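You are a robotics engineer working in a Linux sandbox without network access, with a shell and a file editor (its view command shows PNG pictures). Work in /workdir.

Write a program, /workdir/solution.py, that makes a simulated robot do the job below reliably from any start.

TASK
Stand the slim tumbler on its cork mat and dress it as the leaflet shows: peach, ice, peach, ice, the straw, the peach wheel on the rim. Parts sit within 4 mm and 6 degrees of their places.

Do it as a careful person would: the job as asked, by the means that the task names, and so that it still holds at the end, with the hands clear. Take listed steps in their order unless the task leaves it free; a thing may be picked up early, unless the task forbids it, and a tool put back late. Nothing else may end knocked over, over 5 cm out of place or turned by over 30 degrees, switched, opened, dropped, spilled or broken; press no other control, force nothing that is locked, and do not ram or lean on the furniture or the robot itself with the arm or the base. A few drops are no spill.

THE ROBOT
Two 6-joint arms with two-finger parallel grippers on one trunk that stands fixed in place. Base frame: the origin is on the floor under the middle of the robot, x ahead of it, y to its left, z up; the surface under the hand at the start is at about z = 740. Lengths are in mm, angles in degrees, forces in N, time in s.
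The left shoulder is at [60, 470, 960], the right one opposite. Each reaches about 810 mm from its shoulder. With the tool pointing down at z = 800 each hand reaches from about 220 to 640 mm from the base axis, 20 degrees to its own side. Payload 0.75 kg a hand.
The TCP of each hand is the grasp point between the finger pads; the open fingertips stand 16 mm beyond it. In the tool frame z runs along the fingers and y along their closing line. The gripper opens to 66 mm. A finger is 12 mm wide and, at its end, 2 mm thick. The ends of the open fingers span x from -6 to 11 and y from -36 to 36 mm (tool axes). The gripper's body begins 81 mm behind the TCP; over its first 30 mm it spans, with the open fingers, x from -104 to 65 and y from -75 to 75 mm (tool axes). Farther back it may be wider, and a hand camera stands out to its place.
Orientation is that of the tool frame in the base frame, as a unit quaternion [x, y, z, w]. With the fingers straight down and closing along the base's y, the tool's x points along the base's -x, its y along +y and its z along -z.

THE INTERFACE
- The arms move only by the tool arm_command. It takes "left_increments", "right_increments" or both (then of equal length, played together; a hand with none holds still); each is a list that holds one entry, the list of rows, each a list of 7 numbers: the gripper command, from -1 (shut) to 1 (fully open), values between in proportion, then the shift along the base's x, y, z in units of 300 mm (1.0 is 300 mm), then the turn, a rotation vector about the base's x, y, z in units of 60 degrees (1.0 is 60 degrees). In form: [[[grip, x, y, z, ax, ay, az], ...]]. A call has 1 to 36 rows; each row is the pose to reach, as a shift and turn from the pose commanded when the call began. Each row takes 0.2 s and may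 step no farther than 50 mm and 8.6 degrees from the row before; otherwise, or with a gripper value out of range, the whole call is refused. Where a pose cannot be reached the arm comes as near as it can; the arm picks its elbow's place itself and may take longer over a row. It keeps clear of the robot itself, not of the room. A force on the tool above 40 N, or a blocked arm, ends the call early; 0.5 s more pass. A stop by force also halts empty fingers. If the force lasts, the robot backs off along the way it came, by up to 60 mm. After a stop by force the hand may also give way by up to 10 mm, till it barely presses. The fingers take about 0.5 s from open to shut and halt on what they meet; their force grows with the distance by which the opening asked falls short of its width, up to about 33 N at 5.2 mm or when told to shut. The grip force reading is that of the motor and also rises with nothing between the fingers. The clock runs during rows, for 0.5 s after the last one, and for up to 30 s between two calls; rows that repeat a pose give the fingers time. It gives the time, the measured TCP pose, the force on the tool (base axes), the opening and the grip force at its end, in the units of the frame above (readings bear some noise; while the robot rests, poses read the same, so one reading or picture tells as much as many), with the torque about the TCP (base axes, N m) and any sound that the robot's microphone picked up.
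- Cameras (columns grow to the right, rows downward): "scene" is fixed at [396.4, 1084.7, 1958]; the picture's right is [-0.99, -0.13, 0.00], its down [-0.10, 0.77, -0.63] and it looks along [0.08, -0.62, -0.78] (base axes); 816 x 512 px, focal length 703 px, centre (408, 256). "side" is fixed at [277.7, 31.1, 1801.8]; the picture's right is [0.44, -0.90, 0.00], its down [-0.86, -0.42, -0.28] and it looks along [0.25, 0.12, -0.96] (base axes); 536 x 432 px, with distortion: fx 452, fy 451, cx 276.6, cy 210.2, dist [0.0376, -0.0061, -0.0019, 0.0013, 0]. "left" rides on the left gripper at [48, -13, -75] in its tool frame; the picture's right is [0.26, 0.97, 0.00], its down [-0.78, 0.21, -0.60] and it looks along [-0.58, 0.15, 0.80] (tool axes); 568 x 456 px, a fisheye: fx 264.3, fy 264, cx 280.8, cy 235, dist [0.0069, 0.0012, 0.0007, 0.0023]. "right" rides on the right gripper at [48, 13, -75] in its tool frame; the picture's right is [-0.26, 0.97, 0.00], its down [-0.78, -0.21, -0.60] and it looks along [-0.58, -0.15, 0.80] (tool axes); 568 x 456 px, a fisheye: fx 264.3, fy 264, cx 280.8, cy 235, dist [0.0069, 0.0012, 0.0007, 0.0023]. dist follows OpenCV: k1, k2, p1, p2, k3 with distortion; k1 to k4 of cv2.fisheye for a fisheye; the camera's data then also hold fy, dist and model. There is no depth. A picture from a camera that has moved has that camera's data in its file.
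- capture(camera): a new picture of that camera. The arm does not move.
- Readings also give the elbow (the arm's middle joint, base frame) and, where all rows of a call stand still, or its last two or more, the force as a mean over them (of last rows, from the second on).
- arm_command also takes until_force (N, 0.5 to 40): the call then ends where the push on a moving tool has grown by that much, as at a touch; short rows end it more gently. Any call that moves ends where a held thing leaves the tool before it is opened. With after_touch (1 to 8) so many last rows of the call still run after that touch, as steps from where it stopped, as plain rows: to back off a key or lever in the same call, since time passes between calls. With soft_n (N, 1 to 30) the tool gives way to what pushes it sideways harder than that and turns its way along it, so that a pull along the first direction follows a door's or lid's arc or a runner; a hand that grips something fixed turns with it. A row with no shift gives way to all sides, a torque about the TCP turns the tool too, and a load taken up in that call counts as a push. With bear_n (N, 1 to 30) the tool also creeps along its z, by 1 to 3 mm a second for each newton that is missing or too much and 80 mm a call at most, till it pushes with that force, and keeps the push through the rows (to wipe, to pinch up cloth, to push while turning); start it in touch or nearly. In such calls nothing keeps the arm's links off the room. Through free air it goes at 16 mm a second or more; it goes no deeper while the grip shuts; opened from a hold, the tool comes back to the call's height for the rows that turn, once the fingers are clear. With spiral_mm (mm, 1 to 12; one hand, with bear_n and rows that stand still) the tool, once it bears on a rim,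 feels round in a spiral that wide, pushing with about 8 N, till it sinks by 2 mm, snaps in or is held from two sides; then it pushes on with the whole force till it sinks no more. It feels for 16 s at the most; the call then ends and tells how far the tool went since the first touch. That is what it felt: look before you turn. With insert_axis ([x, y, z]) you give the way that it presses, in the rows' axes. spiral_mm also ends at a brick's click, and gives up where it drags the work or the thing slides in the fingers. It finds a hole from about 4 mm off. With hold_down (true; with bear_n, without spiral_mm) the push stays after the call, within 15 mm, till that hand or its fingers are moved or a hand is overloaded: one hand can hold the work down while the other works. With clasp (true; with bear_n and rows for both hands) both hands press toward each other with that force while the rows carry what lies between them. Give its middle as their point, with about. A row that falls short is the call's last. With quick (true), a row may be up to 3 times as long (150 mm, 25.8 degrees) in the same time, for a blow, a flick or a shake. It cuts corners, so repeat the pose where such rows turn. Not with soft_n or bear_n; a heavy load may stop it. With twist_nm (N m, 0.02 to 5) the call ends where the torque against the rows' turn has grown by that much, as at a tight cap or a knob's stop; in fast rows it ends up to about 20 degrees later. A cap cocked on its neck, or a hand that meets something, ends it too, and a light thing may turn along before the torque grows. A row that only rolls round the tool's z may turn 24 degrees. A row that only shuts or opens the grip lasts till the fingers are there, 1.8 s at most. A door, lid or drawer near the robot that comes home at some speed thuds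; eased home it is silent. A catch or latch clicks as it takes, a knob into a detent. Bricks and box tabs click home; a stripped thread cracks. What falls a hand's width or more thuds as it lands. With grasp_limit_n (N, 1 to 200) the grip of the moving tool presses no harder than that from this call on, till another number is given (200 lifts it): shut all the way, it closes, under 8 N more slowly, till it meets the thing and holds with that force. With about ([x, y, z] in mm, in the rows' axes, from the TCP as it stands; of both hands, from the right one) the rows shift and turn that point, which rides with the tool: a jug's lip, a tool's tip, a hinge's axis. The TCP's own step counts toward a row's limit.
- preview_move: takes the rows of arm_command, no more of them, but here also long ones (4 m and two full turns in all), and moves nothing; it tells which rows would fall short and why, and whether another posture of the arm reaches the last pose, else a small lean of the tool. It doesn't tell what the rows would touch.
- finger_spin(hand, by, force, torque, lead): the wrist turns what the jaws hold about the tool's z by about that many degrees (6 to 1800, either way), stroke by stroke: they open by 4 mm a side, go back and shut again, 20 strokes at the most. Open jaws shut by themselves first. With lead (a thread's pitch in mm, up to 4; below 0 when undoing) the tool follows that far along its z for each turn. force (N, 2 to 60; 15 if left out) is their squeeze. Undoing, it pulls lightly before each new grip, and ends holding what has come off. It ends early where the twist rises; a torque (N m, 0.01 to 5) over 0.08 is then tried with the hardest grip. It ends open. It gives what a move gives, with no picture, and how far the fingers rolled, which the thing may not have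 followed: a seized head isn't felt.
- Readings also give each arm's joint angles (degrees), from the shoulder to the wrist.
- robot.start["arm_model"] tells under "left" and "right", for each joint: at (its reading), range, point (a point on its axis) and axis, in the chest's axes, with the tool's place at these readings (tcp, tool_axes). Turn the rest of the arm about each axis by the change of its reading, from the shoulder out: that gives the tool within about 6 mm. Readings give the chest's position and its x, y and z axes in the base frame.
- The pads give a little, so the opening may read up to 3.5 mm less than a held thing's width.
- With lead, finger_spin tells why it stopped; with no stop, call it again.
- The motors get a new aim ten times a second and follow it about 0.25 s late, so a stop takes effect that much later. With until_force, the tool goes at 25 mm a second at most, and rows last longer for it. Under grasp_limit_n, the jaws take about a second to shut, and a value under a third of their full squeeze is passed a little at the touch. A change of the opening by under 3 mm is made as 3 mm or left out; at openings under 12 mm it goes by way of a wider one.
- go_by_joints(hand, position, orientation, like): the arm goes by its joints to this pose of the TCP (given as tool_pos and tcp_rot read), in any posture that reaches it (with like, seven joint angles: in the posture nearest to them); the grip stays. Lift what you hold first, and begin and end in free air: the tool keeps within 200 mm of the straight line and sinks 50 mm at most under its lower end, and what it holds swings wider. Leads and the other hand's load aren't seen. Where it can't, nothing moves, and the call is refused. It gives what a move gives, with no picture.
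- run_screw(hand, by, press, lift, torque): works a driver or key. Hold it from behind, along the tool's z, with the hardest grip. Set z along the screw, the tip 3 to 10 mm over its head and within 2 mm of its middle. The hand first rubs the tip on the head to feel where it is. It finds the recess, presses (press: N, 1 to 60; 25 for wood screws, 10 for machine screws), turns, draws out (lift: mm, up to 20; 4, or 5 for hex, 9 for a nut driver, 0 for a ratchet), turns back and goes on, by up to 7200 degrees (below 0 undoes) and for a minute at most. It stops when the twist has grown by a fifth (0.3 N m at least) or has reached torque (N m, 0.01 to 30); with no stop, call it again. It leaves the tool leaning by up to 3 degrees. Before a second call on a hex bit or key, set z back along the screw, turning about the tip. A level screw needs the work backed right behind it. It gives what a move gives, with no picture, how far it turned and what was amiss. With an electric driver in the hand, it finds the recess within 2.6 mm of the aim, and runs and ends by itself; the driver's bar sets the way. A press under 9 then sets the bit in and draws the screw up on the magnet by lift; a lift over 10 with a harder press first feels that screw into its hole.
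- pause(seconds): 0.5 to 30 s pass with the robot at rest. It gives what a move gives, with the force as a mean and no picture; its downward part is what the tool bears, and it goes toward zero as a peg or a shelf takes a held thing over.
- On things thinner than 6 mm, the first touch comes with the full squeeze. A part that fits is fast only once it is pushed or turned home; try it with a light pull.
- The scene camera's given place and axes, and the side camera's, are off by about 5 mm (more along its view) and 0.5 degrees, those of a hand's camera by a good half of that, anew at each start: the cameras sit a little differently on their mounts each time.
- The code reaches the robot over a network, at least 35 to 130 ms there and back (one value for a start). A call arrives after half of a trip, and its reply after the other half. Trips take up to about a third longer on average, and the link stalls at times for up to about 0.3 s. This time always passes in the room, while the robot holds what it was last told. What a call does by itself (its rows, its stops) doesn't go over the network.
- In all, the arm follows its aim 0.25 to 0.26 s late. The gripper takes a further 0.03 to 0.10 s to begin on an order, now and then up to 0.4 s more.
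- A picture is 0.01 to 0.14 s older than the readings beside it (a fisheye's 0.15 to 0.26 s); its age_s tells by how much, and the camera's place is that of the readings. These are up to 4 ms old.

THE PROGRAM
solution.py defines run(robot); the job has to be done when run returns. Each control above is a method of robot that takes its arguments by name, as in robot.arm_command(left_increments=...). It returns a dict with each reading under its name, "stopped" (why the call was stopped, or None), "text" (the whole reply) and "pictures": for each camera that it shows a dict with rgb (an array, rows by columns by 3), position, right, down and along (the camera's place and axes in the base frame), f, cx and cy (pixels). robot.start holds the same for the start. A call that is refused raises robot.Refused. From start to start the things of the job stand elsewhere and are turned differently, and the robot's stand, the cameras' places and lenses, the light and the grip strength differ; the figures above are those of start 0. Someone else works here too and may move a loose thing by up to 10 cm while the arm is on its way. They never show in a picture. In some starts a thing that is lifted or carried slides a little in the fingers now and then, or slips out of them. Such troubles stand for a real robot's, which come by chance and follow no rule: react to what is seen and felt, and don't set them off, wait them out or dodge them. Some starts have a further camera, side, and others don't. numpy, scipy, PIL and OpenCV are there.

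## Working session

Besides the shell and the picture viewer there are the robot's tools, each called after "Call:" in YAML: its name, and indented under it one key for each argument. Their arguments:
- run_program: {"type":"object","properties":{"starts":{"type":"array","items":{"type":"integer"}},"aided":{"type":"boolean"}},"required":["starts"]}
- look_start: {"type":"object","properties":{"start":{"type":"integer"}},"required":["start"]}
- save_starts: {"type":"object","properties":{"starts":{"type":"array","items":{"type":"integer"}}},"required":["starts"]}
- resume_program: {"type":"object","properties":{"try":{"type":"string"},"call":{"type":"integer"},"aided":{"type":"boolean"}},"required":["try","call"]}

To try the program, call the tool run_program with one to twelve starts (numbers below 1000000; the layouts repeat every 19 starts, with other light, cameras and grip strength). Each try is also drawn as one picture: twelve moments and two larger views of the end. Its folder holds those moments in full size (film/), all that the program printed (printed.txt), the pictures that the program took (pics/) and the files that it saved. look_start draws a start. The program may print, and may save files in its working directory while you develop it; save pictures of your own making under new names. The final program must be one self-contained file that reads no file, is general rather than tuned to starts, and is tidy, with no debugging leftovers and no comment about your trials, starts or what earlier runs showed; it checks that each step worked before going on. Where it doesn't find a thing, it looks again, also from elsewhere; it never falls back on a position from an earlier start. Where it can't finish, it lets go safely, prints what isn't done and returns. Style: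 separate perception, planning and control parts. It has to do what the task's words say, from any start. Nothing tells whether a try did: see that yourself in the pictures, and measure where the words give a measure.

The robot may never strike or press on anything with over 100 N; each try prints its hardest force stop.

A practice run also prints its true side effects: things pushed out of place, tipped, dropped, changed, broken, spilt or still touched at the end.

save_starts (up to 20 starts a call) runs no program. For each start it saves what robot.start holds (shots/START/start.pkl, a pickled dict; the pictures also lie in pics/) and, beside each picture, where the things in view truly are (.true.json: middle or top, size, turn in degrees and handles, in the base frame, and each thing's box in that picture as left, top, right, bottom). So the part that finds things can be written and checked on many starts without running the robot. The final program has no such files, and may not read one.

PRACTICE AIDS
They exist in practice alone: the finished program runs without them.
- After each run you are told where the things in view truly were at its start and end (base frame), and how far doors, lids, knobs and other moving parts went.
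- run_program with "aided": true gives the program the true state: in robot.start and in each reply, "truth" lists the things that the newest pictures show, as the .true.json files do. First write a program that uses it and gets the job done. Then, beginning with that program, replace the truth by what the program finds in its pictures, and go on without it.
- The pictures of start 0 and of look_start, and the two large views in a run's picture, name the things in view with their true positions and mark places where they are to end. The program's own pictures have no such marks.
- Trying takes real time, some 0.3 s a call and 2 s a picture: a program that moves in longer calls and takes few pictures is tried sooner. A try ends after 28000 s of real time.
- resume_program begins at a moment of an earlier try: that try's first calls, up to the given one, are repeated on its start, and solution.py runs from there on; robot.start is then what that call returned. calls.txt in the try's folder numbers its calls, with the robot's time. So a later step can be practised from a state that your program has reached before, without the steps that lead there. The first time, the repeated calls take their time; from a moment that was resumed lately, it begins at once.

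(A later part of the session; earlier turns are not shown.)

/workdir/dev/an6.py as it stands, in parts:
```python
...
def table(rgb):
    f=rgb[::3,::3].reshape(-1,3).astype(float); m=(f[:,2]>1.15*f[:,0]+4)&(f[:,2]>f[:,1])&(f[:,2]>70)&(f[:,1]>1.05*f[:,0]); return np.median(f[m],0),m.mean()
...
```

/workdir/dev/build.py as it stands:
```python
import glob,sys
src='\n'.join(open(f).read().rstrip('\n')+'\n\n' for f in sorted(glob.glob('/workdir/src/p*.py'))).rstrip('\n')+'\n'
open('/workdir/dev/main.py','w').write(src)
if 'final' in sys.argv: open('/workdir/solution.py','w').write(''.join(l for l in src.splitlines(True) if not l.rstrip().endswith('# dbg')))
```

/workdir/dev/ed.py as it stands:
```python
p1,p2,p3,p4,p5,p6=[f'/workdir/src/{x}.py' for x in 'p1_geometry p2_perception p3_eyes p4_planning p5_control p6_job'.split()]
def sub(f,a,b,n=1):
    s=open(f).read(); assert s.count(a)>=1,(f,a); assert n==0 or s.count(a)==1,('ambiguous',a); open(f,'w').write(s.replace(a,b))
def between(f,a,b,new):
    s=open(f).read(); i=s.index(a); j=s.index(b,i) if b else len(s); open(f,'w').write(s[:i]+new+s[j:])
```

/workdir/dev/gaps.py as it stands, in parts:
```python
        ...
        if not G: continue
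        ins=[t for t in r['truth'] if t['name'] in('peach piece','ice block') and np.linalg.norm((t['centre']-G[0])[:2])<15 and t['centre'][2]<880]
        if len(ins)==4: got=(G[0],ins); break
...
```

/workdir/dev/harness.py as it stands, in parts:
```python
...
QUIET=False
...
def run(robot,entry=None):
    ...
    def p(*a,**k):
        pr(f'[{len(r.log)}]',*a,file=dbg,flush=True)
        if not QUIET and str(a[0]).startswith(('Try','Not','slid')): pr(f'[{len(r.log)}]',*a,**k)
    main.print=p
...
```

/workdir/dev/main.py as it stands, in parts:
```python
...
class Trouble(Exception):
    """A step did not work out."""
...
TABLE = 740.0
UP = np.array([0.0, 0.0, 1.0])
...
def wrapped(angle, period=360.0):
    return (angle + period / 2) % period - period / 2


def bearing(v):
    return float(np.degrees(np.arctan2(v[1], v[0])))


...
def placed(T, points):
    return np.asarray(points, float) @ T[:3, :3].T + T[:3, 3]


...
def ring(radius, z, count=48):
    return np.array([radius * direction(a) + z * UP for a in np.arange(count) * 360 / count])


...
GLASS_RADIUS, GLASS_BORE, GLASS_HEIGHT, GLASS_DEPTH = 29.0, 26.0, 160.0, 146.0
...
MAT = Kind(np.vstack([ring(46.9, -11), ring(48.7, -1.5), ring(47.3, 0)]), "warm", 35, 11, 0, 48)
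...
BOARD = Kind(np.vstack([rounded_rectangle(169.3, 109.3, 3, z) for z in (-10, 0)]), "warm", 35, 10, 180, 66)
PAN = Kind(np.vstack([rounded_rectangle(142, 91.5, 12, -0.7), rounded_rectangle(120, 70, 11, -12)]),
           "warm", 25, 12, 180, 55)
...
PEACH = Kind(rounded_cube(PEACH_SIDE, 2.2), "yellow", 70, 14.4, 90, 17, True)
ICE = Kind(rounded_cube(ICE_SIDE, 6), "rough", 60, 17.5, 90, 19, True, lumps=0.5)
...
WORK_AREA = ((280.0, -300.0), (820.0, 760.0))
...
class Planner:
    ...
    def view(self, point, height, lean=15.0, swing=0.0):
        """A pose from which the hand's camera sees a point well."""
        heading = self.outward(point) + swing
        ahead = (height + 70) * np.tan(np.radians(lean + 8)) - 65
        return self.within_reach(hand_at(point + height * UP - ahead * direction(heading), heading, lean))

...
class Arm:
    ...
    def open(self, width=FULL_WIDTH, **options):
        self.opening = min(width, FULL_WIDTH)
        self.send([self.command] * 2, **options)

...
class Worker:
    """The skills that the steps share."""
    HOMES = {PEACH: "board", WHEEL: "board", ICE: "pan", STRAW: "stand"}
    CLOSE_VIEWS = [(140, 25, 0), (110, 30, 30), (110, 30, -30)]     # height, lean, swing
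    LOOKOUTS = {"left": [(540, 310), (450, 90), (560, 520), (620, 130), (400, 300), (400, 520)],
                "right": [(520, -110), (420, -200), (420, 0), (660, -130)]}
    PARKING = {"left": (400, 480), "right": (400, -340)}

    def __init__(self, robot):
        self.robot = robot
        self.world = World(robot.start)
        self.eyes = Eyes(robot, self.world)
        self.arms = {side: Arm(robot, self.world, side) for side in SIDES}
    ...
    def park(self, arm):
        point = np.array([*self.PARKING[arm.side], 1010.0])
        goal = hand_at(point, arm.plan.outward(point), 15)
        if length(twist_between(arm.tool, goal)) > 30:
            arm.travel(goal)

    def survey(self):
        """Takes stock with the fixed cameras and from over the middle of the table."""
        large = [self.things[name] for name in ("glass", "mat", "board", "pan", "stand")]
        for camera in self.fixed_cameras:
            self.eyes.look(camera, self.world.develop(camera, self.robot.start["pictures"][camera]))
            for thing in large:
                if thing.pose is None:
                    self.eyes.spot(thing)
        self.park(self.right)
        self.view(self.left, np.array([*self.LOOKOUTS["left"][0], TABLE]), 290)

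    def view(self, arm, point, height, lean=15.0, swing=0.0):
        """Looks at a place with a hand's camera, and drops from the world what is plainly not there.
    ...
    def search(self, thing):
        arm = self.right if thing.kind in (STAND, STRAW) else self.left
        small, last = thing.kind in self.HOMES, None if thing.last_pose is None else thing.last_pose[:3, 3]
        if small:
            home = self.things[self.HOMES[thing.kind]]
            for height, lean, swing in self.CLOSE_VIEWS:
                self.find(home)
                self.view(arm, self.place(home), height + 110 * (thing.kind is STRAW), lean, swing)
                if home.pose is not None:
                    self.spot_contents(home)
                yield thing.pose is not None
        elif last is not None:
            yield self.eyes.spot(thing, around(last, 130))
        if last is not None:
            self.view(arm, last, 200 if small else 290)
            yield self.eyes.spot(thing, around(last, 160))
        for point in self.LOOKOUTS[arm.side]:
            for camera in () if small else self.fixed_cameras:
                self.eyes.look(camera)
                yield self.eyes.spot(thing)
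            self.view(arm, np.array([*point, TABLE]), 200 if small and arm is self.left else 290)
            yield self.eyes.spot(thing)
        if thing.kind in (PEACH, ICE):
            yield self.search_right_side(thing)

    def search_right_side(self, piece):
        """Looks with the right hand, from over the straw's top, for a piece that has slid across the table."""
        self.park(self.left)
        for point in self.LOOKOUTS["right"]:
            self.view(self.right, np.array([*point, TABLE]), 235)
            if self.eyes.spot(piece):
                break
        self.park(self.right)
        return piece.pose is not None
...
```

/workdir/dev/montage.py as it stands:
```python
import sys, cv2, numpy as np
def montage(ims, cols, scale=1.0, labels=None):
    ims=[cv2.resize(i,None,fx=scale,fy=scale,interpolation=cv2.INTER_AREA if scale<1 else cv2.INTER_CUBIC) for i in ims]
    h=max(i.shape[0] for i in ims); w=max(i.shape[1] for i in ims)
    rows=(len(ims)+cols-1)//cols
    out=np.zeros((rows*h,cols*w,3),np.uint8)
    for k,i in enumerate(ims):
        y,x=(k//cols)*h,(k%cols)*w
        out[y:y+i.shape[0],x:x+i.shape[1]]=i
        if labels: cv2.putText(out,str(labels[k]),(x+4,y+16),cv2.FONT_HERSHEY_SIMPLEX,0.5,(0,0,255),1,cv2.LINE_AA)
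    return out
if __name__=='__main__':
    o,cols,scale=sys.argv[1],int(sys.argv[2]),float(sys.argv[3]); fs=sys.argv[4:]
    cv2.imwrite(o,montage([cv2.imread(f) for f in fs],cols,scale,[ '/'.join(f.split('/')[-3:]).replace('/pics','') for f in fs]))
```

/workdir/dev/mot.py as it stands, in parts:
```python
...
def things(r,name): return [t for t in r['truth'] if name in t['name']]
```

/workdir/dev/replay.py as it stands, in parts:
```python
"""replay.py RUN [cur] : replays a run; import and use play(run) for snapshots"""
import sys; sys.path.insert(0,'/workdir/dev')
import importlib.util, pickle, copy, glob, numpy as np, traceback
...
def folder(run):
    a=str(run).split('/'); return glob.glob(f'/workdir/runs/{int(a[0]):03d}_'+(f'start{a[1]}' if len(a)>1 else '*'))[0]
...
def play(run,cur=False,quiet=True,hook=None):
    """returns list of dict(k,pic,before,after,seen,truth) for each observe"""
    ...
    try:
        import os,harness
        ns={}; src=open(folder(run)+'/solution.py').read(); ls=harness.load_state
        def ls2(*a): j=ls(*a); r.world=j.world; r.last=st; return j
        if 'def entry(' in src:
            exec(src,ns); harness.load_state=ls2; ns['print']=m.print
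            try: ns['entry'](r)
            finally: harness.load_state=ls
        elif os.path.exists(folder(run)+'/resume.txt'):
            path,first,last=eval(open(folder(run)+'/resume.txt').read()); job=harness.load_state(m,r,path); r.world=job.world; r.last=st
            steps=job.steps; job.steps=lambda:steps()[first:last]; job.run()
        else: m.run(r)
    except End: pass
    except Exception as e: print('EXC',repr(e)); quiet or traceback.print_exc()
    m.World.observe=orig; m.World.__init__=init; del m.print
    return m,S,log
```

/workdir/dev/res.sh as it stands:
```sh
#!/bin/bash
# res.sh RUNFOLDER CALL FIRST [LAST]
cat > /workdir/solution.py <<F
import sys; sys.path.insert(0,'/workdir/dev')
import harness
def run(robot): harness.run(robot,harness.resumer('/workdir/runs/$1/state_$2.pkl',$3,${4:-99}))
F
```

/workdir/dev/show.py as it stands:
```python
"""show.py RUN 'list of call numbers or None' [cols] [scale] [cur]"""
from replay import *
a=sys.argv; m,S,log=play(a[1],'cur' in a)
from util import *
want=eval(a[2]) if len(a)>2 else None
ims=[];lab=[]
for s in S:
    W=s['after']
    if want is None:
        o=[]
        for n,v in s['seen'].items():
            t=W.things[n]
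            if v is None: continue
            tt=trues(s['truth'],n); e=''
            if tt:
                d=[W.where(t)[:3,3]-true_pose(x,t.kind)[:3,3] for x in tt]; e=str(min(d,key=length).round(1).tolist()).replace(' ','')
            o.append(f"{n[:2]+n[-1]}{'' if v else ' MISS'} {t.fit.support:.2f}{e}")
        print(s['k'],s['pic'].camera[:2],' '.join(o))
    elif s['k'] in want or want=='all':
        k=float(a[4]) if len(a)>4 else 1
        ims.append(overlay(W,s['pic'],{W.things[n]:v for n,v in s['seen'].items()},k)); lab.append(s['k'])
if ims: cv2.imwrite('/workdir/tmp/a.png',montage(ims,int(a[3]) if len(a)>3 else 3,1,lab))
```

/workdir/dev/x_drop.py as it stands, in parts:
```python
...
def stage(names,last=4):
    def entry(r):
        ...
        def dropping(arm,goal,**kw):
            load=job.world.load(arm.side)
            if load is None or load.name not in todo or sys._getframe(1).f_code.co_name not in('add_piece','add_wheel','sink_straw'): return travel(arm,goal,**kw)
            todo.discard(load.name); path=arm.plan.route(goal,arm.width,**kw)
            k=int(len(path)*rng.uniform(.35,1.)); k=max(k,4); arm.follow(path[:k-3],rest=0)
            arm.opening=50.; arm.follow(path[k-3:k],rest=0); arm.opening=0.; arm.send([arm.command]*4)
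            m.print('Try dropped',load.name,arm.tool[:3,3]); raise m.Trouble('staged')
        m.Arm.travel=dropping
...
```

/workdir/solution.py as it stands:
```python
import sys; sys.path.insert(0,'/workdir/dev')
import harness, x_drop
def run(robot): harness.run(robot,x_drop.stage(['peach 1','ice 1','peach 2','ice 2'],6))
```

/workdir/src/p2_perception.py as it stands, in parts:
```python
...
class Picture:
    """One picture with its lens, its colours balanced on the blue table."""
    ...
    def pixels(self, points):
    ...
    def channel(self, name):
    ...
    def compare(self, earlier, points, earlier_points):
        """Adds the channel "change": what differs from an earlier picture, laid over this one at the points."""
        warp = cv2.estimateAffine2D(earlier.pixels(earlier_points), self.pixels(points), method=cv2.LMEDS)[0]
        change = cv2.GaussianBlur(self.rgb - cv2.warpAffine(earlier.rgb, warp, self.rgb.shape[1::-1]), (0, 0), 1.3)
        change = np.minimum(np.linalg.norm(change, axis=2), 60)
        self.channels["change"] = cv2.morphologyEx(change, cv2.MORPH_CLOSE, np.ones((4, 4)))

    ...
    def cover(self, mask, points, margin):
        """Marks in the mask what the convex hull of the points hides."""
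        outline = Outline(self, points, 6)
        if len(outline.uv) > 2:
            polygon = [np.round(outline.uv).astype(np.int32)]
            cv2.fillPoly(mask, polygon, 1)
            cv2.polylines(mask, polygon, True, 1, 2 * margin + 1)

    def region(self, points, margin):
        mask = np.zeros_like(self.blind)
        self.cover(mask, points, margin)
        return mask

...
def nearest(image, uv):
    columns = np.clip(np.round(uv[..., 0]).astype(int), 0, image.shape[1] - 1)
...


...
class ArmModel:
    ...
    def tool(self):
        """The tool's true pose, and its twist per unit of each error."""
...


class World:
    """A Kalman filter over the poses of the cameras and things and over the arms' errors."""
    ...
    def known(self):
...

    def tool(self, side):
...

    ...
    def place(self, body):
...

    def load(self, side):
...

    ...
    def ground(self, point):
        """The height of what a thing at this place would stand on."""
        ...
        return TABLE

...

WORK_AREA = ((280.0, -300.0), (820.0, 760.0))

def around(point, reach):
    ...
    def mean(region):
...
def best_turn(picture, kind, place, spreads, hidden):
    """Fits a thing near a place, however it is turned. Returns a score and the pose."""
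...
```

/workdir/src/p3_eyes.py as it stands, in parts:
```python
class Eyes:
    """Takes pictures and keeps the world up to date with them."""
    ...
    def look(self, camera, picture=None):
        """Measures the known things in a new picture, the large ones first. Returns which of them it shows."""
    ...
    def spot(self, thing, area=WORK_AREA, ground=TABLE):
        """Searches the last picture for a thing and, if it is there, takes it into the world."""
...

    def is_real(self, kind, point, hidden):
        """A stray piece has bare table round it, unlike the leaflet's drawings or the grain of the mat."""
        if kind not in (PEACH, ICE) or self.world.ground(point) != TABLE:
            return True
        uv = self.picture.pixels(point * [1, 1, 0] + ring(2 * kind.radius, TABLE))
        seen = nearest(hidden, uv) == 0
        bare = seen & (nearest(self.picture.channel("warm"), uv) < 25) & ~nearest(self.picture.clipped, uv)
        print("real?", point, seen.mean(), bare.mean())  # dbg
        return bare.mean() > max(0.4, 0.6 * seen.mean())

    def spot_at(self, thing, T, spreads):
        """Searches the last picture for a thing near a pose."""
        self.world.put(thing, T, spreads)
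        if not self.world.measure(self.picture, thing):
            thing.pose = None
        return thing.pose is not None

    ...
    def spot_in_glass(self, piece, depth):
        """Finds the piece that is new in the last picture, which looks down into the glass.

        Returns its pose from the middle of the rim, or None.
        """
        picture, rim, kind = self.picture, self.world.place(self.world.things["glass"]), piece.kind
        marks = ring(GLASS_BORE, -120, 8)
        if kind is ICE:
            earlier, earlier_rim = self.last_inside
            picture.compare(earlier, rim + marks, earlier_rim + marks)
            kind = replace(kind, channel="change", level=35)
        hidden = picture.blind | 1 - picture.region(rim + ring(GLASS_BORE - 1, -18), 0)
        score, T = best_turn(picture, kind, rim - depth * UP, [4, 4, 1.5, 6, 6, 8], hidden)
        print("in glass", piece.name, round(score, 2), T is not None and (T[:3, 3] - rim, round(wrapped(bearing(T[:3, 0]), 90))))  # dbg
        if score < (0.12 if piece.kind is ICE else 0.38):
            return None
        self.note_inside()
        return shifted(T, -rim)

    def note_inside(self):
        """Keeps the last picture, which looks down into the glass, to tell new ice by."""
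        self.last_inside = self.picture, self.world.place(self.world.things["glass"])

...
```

```bash
cd /workdir; cat > dev/t62.py <<'EOF'
import glob,pickle,re,os,numpy as np
for d in sorted(glob.glob('/workdir/runs/0[6-9]*')):
    if not os.path.exists(d+'/log.pkl') or not os.path.exists(d+'/dbg.txt') or os.path.exists(d+'/resume.txt'): continue
    L=[l for l in open(d+'/dbg.txt') if 'glass offset' in l][:2]
    if not L: continue
    try: st,log=pickle.load(open(d+'/log.pkl','rb'))
    except Exception as e: continue
    for l in L:
        v=[float(x) for x in re.findall(r'-?\d+\.?\d*',l)]; k=int(v[0])
        if k>130: continue
        tr=log[k-1][2].get('truth')
        if not tr: break
        g=[t for t in tr if 'tumbler' in t['name']]; m=[t for t in tr if 'mat' in t['name']]
        if g and m: print(d[-12:],k,v[1:3],(np.array(g[0]['centre'])-m[0]['centre'])[:2])
    del st,log
EOF
python dev/t62.py | tail -50
```

```text
s/069_start5 73 [-0.7, -0.7] [-2.  0.]
s/069_start9 44 [-0.4, 0.4] [-2.  0.]
/070_start11 38 [0.8, -0.0] [0. 0.]
/070_start13 39 [1.5, -0.9] [ 1. -1.]
/070_start16 34 [0.8, -0.4] [ 0. -1.]
s/070_start2 36 [1.9, -1.3] [ 2. -1.]
s/070_start2 73 [-1.3, -0.0] [-1.  0.]
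s/070_start7 39 [1.3, 0.9] [2. 0.]
/072_start57 37 [-0.5, -0.4] [-1.  0.]
s/076_start0 77 [-0.2, 0.6] [-1.  1.]
s/077_start3 81 [-0.2, 0.3] [-1.  0.]
s/077_start7 73 [0.0, 0.1] [0. 0.]
s/078_start1 43 [-2.0, 0.7] [-3.  0.]
s/078_start1 84 [1.4, 0.7] [0. 1.]
/078_start10 42 [2.4, 0.5] [1. 1.]
/078_start10 78 [-0.8, 1.2] [-2.  1.]
/078_start12 42 [2.1, 0.6] [1. 0.]
/078_start12 82 [1.7, 0.4] [1. 0.]
s/078_start2 37 [-0.2, -0.6] [0. 0.]
s/078_start4 36 [2.5, -0.8] [ 1. -1.]
s/078_start4 68 [1.4, -0.2] [ 0. -1.]
s/078_start7 45 [1.7, 0.8] [1. 0.]
s/078_start7 83 [-0.2, -0.6] [ 0. -1.]
/079_start10 35 [1.6, 0.4] [0. 0.]
/079_start12 42 [2.4, -0.0] [1. 0.]
/079_start12 84 [1.2, 1.5] [0. 1.]
s/079_start4 38 [0.5, -0.1] [-1.  0.]
s/079_start7 38 [0.9, -0.5] [ 1. -1.]
s/080_start3 72 [0.7, 0.3] [0. 0.]
s/080_start7 73 [1.4, -0.0] [2. 0.]
/082_start61 45 [2.1, -1.5] [ 1. -2.]
/082_start61 79 [0.7, -0.8] [0. 0.]
/083_start61 44 [1.2, -0.1] [0. 1.]
s/083_start9 42 [0.9, -0.7] [ 0. -1.]
/085_start75 77 [-1.4, -1.0] [-2. -1.]
/086_start75 46 [-0.8, -1.1] [-1. -1.]
/087_start18 41 [1.3, -0.2] [ 1. -1.]
/088_start18 36 [1.0, -2.3] [ 1. -3.]
/088_start18 69 [1.2, -1.2] [ 0. -1.]
/089_start18 44 [3.6, -1.7] [ 3. -2.]
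/089_start18 82 [1.4, -0.1] [0. 0.]
s/092_start1 36 [1.4, 1.6] [1. 1.]
s/092_start1 79 [1.6, -0.4] [ 1. -1.]
/092_start12 48 [1.9, 1.2] [1. 1.]
/092_start12 86 [1.5, 1.3] [1. 1.]
/092_start14 45 [1.3, -1.0] [0. 0.]
/092_start27 41 [1.3, -0.8] [1. 0.]
s/092_start4 38 [1.8, 0.2] [1. 0.]
s/092_start4 80 [1.0, -0.2] [0. 0.]
s/092_start6 49 [1.2, -0.7] [ 1. -1.]
```

```bash
cd /workdir; python - <<'EOF'
import sys; sys.path.insert(0,'dev')
from ed import *
sub('dev/replay.py',"        elif os.path.exists(folder(run)+'/resume.txt'):","""        elif '.stage(' in src:
            hr,ss=harness.run,harness.save_state; harness.run=lambda robot,entry:entry(robot); harness.save_state=lambda *a:None; r.log_=r.log
            try: exec(src,ns); ns['run'](r)
            finally: harness.run,harness.save_state=hr,ss
        elif os.path.exists(folder(run)+'/resume.txt'):""")
EOF
cat > dev/t63.py <<'EOF'
"""collects the looks into the glass"""
import sys; sys.path.insert(0,'/workdir/dev')
from replay import *
import os
run=sys.argv[1]; out=[]
def hook(m,r):
    o=m.Eyes.spot_in_glass
    def f(e,piece,depth):
        prev=e.last_inside; rim=e.world.place(e.world.things['glass']); p=e.picture
        T=o(e,piece,depth)
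        pk=lambda p:dict(rgb=p.rgb.astype(np.float16),pose=p.pose,blind=p.blind,data={k:v for k,v in p.data.items()})
        out.append(dict(run=run,k=r.k,name=piece.name,depth=depth,rim=rim,pic=pk(p),prev=prev and (pk(prev[0]),prev[1]),T=T,truth=r.truth))
        return T
    m.Eyes.spot_in_glass=f
    m.World.observe=m.World.observe
m,S,log=play(run,hook=hook)
os.makedirs('/workdir/tmp/ing',exist_ok=True)
pickle.dump(out,open('/workdir/tmp/ing/'+run.replace('/','_')+'.pkl','wb')); print(run,[(o['name'],o['T'] is not None) for o in out])
EOF
df -h /workdir | tail -1; for s in 1 4 6 12 14 27; do python dev/t63.py 92/$s 2>&1 | tail -1; done; grep -l "in glass peach 2" runs/0[6-8]*/dbg.txt | wc -l; grep -H "in glass peach 2 0.4" runs/0[5-9]*/dbg.txt;  grep -H -E "in glass ice . 0.[12]" runs/0[5-9]*/dbg.txt | cut -c1-70
```

```text
/dev/vda        252G   22G   60G  27% /
92/1 [('peach 1', True), ('ice 1', True), ('peach 2', False), ('peach 2', True), ('ice 2', True)]
92/4 [('peach 1', True), ('ice 1', False), ('ice 1', True), ('peach 2', True), ('ice 2', True)]
92/6 [('peach 1', True), ('ice 1', True), ('peach 2', False), ('peach 2', True)]
92/12 [('peach 1', True), ('ice 1', True), ('peach 2', True), ('ice 2', False), ('ice 2', True)]
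92/14 [('peach 1', True), ('ice 1', True), ('peach 2', True), ('ice 2', True)]
92/27 [('peach 1', True), ('ice 1', True), ('peach 2', True), ('ice 2', True)]
45
runs/068_start10/dbg.txt:[200] in glass peach 2 0.45 (array([  6.8,  -0.4, -71.2]), -2)
runs/092_start27/dbg.txt:[193] in glass peach 2 0.4 (array([ -2.9,  -1.5, -70.6]), -12)
runs/053_start6/dbg.txt:[218] in glass ice 2 0.24 (array([ -5.5,   4.5
runs/053_start8/dbg.txt:[221] in glass ice 2 0.29 (array([ -6.5,  -0.2
runs/060_start25/dbg.txt:[230] in glass ice 2 0.26 (array([ -6.6,   0.
runs/060_start31/dbg.txt:[204] in glass ice 2 0.28 (array([ -3.8,  -4.
runs/065_start37/dbg.txt:[170] in glass ice 2 0.28 (array([ -1.7,   4.
runs/068_start6/dbg.txt:[208] in glass ice 2 0.23 (array([ -6. ,   3.4
runs/073_start57/dbg.txt:[3] in glass ice 1 0.19 (array([   4.7,   -0.
runs/090_start18/dbg.txt:[122] in glass ice 1 0.19 (array([   3.5,    
runs/092_start27/dbg.txt:[253] in glass ice 2 0.14 (array([  1.5,   3.
```

```bash
cd /workdir; for f in $(grep -l "in glass peach 2" runs/06[0-9]*/dbg.txt runs/07*/dbg.txt); do d=$(dirname $f); b=$(basename $d); r=$((10#${b:0:3}))/${b#*start}; timeout 200 python dev/t63.py $r 2>&1 | tail -1; done > tmp/t63.txt 2>&1 &
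sleep 5; cat > dev/t64.py <<'EOF'
import sys,glob,pickle; sys.path.insert(0,'/workdir/dev')
import numpy as np, cv2, main as m
from util import montage
def pic(d):
    p=m.Picture('left',d['data']); p.rgb=d['rgb'].astype(np.float32); p.pose=d['pose']; p.blind=d['blind']; return p
def crop(p,rim,img=None):
    c=p.pixels(rim-70*m.UP).round().astype(int); img=p.rgb if img is None else img
    return cv2.resize(cv2.getRectSubPix(np.clip(img,0,255).astype(np.uint8),(110,110),tuple(map(float,c))),None,fx=2,fy=2,interpolation=cv2.INTER_CUBIC)
if __name__=='__main__':
    ims=[];lab=[]
    for f in sorted(glob.glob('/workdir/tmp/ing/92_*')):
        for o in pickle.load(open(f,'rb')):
            if o['name']=='peach 2':
                p,q=pic(o['pic']),pic(o['prev'][0])
                ims+=[crop(q,o['prev'][1])[...,::-1].copy(),crop(p,o['rim'])[...,::-1].copy()]; lab+=[o['run'],o['k']]
    cv2.imwrite('/workdir/tmp/a.png',montage(ims,6,1,lab))
EOF
python dev/t64.py
```

```text
(no output)
```

View /workdir/tmp/a.png

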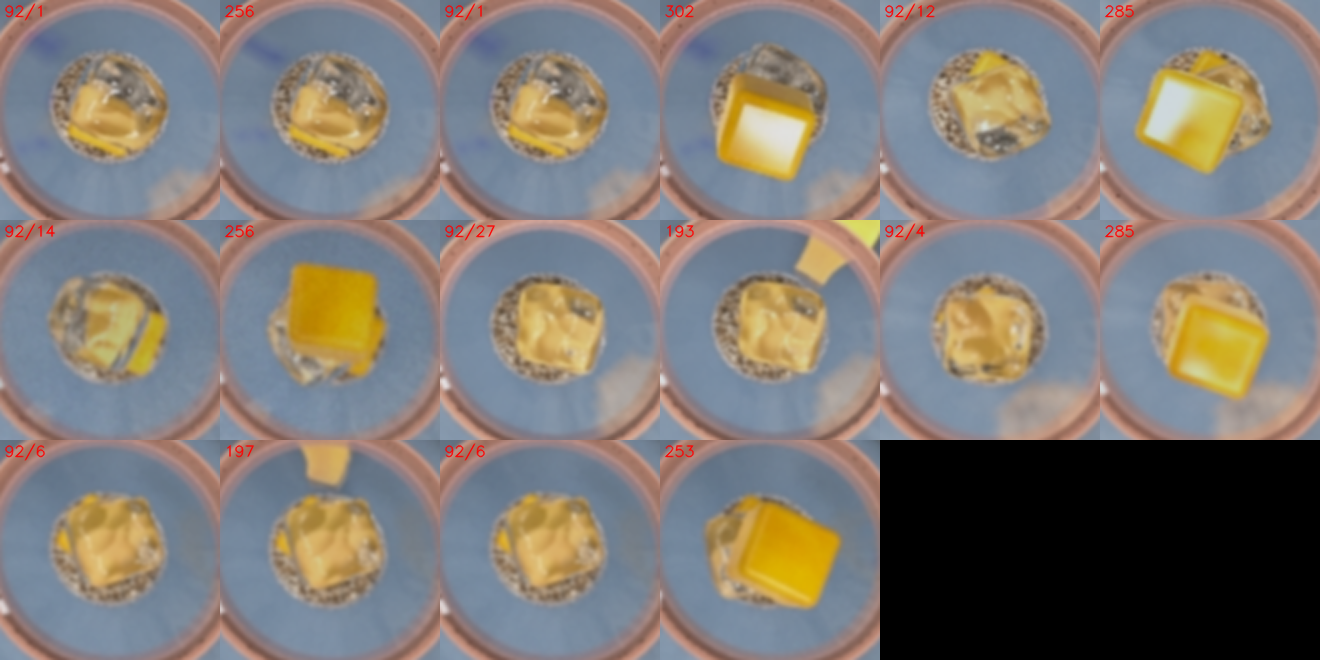

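```bash
cd /workdir; sleep 420; wc -l tmp/t63.txt; cat > dev/t65.py <<'EOF'
from t64 import *
from dataclasses import replace
res={}
for f in sorted(glob.glob('/workdir/tmp/ing/*')):
    for o in pickle.load(open(f,'rb')):
        if not o['prev']: continue
        p,q,rim=pic(o['pic']),pic(o['prev'][0]),o['rim']; marks=m.ring(m.GLASS_BORE,-120,8)
        p.compare(q,rim+marks,o['prev'][1]+marks); kind=m.PEACH if 'peach' in o['name'] else replace(m.ICE,channel='change',level=35)
        hidden=p.blind|1-p.region(rim+m.ring(m.GLASS_BORE-1,-18),0)
        score,T=m.best_turn(p,kind,rim-o['depth']*m.UP,[4,4,1.5,6,6,8],hidden)
        ch=p.channel('change')[p.region(m.placed(T,kind.shape),0)>0].mean() if T is not None else 0
        tr=o['truth']; n=''
        if tr:
            g=[t for t in tr if 'tumbler' in t['name']]
            n=sum(np.hypot(*(np.array(t['centre'])-rim)[:2])<25 for t in tr if t['name'] in('peach piece','ice block'))
        res.setdefault(o['name'][:3],[]).append((round(float(ch)),round(score,2),n,o['run']))
for k,v in res.items(): print(k,len(v),sorted(v)[:16]); print(sorted(v,key=lambda x:x[1])[:10])
EOF
cd dev; python t65.py 2>&1 | sed 's/np.int64//g'
```

```text
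13 tmp/t63.txt
ice 39 [(0, 0.0, (1), '92/4'), (13, np.float64(0.08), (3), '92/12'), (35, np.float64(0.14), (3), '92/27'), (40, np.float64(0.33), (4), '61/20'), (43, np.float64(0.33), (4), '92/4'), (46, np.float64(0.26), (4), '60/25'), (46, np.float64(0.28), (4), '60/31'), (46, np.float64(0.42), (2), '61/32'), (46, np.float64(0.52), (2), '61/24'), (47, np.float64(0.44), (4), '60/27'), (48, np.float64(0.3), (2), '92/12'), (48, np.float64(0.4), (4), '60/24'), (48, np.float64(0.41), (4), '92/14'), (48, np.float64(0.46), (2), '92/1'), (48, np.float64(0.48), (4), '92/12'), (48, np.float64(0.52), (2), '60/30')]
[(0, 0.0, (1), '92/4'), (13, np.float64(0.08), (3), '92/12'), (35, np.float64(0.14), (3), '92/27'), (46, np.float64(0.26), (4), '60/25'), (46, np.float64(0.28), (4), '60/31'), (48, np.float64(0.3), (2), '92/12'), (40, np.float64(0.33), (4), '61/20'), (43, np.float64(0.33), (4), '92/4'), (52, np.float64(0.34), (2), '60/27'), (50, np.float64(0.34), (2), '92/14')]
pea 21 [(4, np.float64(0.22), (2), '92/6'), (5, np.float64(0.4), (2), '92/27'), (7, np.float64(0.18), (2), '92/1'), (49, np.float64(0.62), (3), '60/25'), (50, np.float64(0.66), (3), '61/20'), (51, np.float64(0.61), (3), '92/4'), (52, np.float64(0.7), (3), '92/12'), (53, np.float64(0.54), (3), '60/31'), (55, np.float64(0.59), (3), '61/24'), (55, np.float64(0.6), (3), '60/30'), (55, np.float64(0.61), (3), '60/29'), (55, np.float64(0.65), (3), '60/27'), (56, np.float64(0.52), (3), '92/14'), (56, np.float64(0.62), (3), '60/28'), (57, np.float64(0.58), (3), '60/24'), (57, np.float64(0.63), (3), '61/32')]
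[(7, np.float64(0.18), (2), '92/1'), (4, np.float64(0.22), (2), '92/6'), (5, np.float64(0.4), (2), '92/27'), (56, np.float64(0.52), (3), '92/14'), (53, np.float64(0.54), (3), '60/31'), (57, np.float64(0.58), (3), '60/24'), (55, np.float64(0.59), (3), '61/24'), (55, np.float64(0.6), (3), '60/30'), (55, np.float64(0.61), (3), '60/29'), (51, np.float64(0.61), (3), '92/4')]
```

```bash
cd /workdir; kill %1 2>/dev/null; pkill -f "t63.txt"; for p in $(ps -eo pid,args | grep -E "t63|for f in" | grep -v grep | awk '{print $1}'); do kill $p; done; sleep 1; ps -eo pid,ppid,args | grep -E "t63" | grep -v grep; cd dev; python show.py 92/6 "[255,257,259,261,263]" 3 0.8 2>&1 | tail -3
```

```text
21608 21430 timeout 200 python dev/t63.py 62/33
```

```bash
cd /workdir; ps -o pid,ppid,args -p 21430 | cut -c1-200; kill 21430 21608 21610 2>/dev/null; sleep 1; ps -eo pid,ppid,args | grep -E "t63" | grep -v grep | cut -c1-120
```

```text
  PID  PPID COMMAND
21430     1 bash /dev/fd/3
21624     1 timeout 200 python dev/t63.py 62/34
```

View /workdir/tmp/a.png

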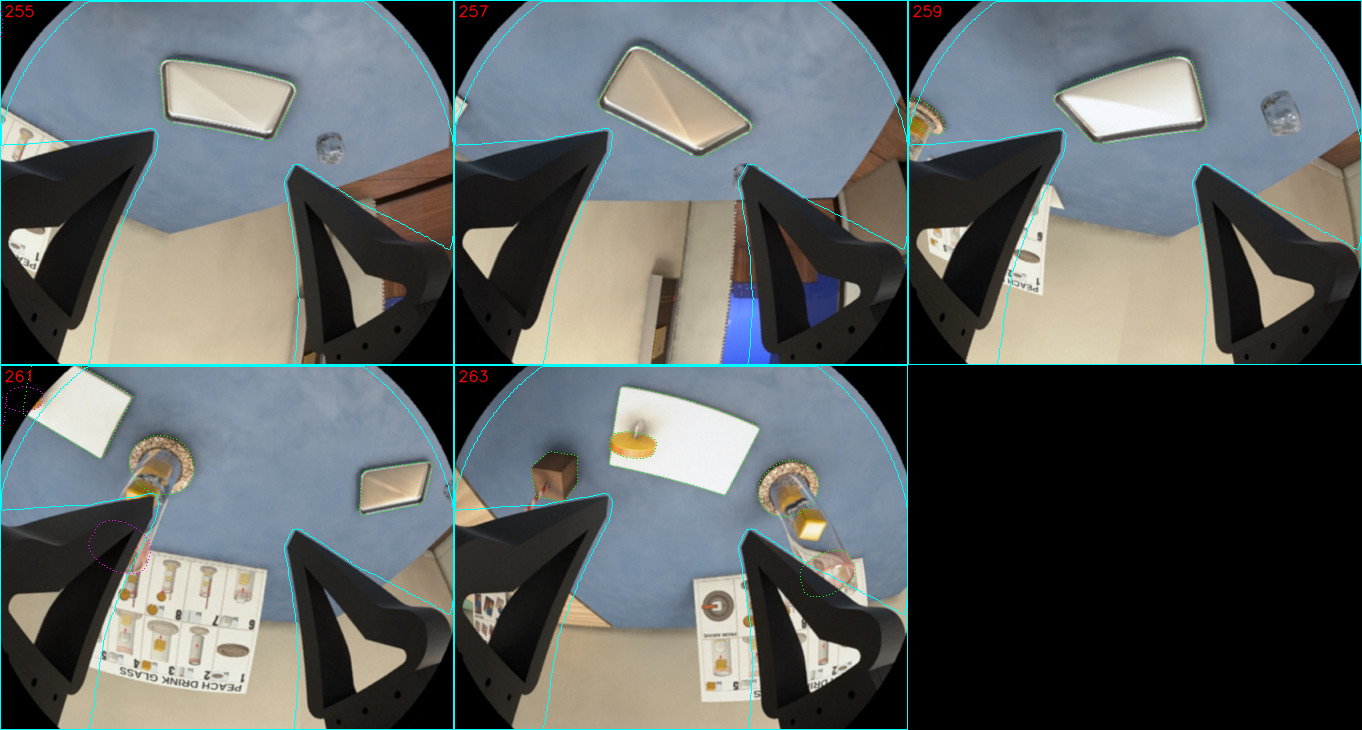

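```bash
cd /workdir; kill 21624 21626 2>/dev/null; cat > dev/e96.py <<'EOF'
import sys; sys.path.insert(0,'dev')
from ed import *
between(p3,'    def is_real(self, kind, point, hidden):','    def spot_at(','''    def is_real(self, kind, point, hidden):
        """A stray piece has bare table round it, unlike the leaflet's drawings or the grain of the mat."""
        world, picture = self.world, self.picture
        if kind not in (PEACH, ICE) or world.ground(point) != TABLE:
            return True
        bases = np.zeros_like(hidden)
        for base in world.known():
            if base.kind in (MAT, BOARD, PAN):
                picture.cover(bases, placed(base.pose, base.kind.shape), 3)
        uv = picture.pixels(point * [1, 1, 0] + ring(2 * kind.radius, TABLE))
        seen = nearest(hidden | bases | picture.region(point + 1.3 * kind.shape, 2), uv) == 0
        bare = seen & nearest((picture.channel("warm") < 25) & ~picture.clipped, uv)
        print("real?", point, round(seen.mean(), 2), round(bare.mean(), 2))  # dbg
        return bare.mean() > max(0.3, 0.87 * seen.mean()) and not nearest(bases, picture.pixels(point))

''')
between(p3,'''        marks = ring(GLASS_BORE, -120, 8)
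''','''        self.note_inside()
        return shifted''','''        marks = ring(GLASS_BORE, -120, 8)
        if self.last_inside is not None:
            earlier, earlier_rim = self.last_inside
            picture.compare(earlier, rim + marks, earlier_rim + marks)
        if kind is ICE:
            kind = replace(kind, channel="change", level=35)
        hidden = picture.blind | 1 - picture.region(rim + ring(GLASS_BORE - 1, -18), 0)
        score, T = best_turn(picture, kind, rim - depth * UP, [4, 4, 1.5, 6, 6, 8], hidden)
        print("in glass", piece.name, round(score, 2), T is not None and (T[:3, 3] - rim, round(wrapped(bearing(T[:3, 0]), 90))))  # dbg
        if score < (0.12 if piece.kind is ICE else 0.38):
            return None
        region = picture.region(placed(T, kind.shape), 0) > 0
        if self.last_inside is not None and picture.channel("change")[region].mean() < 24:
            return None     # ice over a peach looks like a peach
''')
sub(p3,"to tell new ice by.","to tell a new piece by.")
sub(p2,"WORK_AREA = ((280.0, -300.0), (820.0, 760.0))","WORK_AREA = ((280.0, -300.0), (820.0, 820.0))")
sub(p6,'''    LOOKOUTS = {"left": [(540, 310), (450, 90), (560, 520), (620, 130), (400, 300), (400, 520)],''',
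'''    LOOKOUTS = {"left": [(540, 310), (450, 90), (560, 520), (620, 130), (400, 300), (400, 520), (580, 700),
                         (400, 720), (720, 480), (680, 290)],''')
between(p6,'''        for point in self.LOOKOUTS[arm.side]:''','''        self.park(self.right)
        return piece.pose''','''        for point in self.LOOKOUTS[arm.side]:
            for camera in () if small else self.fixed_cameras:
                self.eyes.look(camera)
                yield self.eyes.spot(thing)
            self.view(arm, np.array([*point, TABLE]), 200 if small and arm is self.left else 290)
            yield self.eyes.spot(thing, around(np.array(point), 200) if small else WORK_AREA)
        if thing.kind in (PEACH, ICE):
            yield self.search_right_side(thing)

    def search_right_side(self, piece):
        """Looks with the right hand, from over the straw's top, for a piece that has slid across the table."""
        self.park(self.left)
        for point in self.LOOKOUTS["right"]:
            self.view(self.right, np.array([*point, TABLE]), 235)
            if self.eyes.spot(piece, around(np.array(point), 200)):
                break
''')
EOF
python dev/e96.py && python dev/build.py && ./dev/res.sh 092_start6 253 5 6
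```

```text
(no output)
```

Call:
resume_program:
  try: "092_start6"
  call: 253
  aided: true

```text
start 6: the program ran to its end; ended at 425 s after 50 calls; force stops 0; side effects: none; picture: runs/093_start6/film.png
truly, at the start (base frame, mm): rimmed cork mat middle [566.0, 216.0, 745.0], turned -112.0 degrees; slim sugared tumbler middle [550.0, 397.0, 820.0], turned -82.0 degrees; peach piece middle [459.0, 159.0, 764.0], turned -124.0 degrees; ice block middle [576.0, 610.0, 760.0], turned -63.0 degrees; peach piece middle [461.0, 92.0, 764.0], turned -144.0 degrees; ice block middle [594.0, 554.0, 760.0], turned -77.0 degrees; peach wheel middle [401.0, 68.0, 786.0], turned -136.0 degrees; striped straw middle [375.0, -70.0, 841.0], turned -136.0 degrees; wooden straw stand middle [375.0, -67.0, 765.0], turned -136.0 degrees; garnish board middle [437.0, 103.0, 761.0], turned -136.0 degrees; steel ice pan middle [586.0, 584.0, 746.0], turned -71.0 degrees
truly, at the end (base frame, mm): rimmed cork mat middle [566.0, 216.0, 745.0], turned -112.0 degrees; slim sugared tumbler middle [567.0, 215.0, 825.0], turned -100.0 degrees; peach piece middle [569.0, 209.0, 773.0], turned 48.0 degrees; ice block middle [561.0, 211.0, 860.0], turned -25.0 degrees; peach piece middle [561.0, 218.0, 831.0], turned -166.0 degrees; ice block middle [573.0, 216.0, 804.0], turned 169.0 degrees; peach wheel middle [401.0, 68.0, 786.0], turned -136.0 degrees; striped straw middle [375.0, -70.0, 841.0], turned -136.0 degrees; peach cube middle [349.0, -549.0, 753.0], turned -105.0 degrees; cocktail cherry middle [396.0, -561.0, 753.0], turned -78.0 degrees; steel ice pan middle [586.0, 584.0, 746.0], turned -71.0 degrees; square fruit dish middle [366.0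, -579.0, 746.0], turned -105.0 degrees; peach cube middle [383.0, -609.0, 753.0], turned -87.0 degrees; wooden straw stand middle [375.0, -67.0, 765.0], turned -136.0 degrees
calls 50 pics 17 cpu 5
```

```bash
cd /workdir; cat > solution.py <<'EOF'
import sys; sys.path.insert(0,'/workdir/dev')
import harness, x_drop
def run(robot): harness.run(robot,x_drop.stage(['peach 1','ice 1','peach 2','ice 2'],6))
EOF
python - <<'EOF'
import sys; sys.path.insert(0,'/workdir/dev')
from ed import *
sub('/workdir/dev/x_drop.py',"m.print('Try dropped',load.name,arm.tool[:3,3]); raise m.Trouble('staged')","m.print('dropped',load.name,arm.tool[:3,3]); raise m.Trouble('staged')")
sub('/workdir/dev/x_drop.py',"rng.uniform(.35,1.)","rng.uniform(.5,1.05)")
sub('/workdir/dev/x_drop.py',"k=max(k,4);","k=min(max(k,4),len(path));")
sub('/workdir/dev/harness.py',"if not QUIET and str(a[0]).startswith(('Try','Not','slid'))","if not QUIET and 'staged.' not in str(a[0]) and str(a[0]).startswith(('Try','Not','slid'))")
EOF
```

```text
(no output)
```

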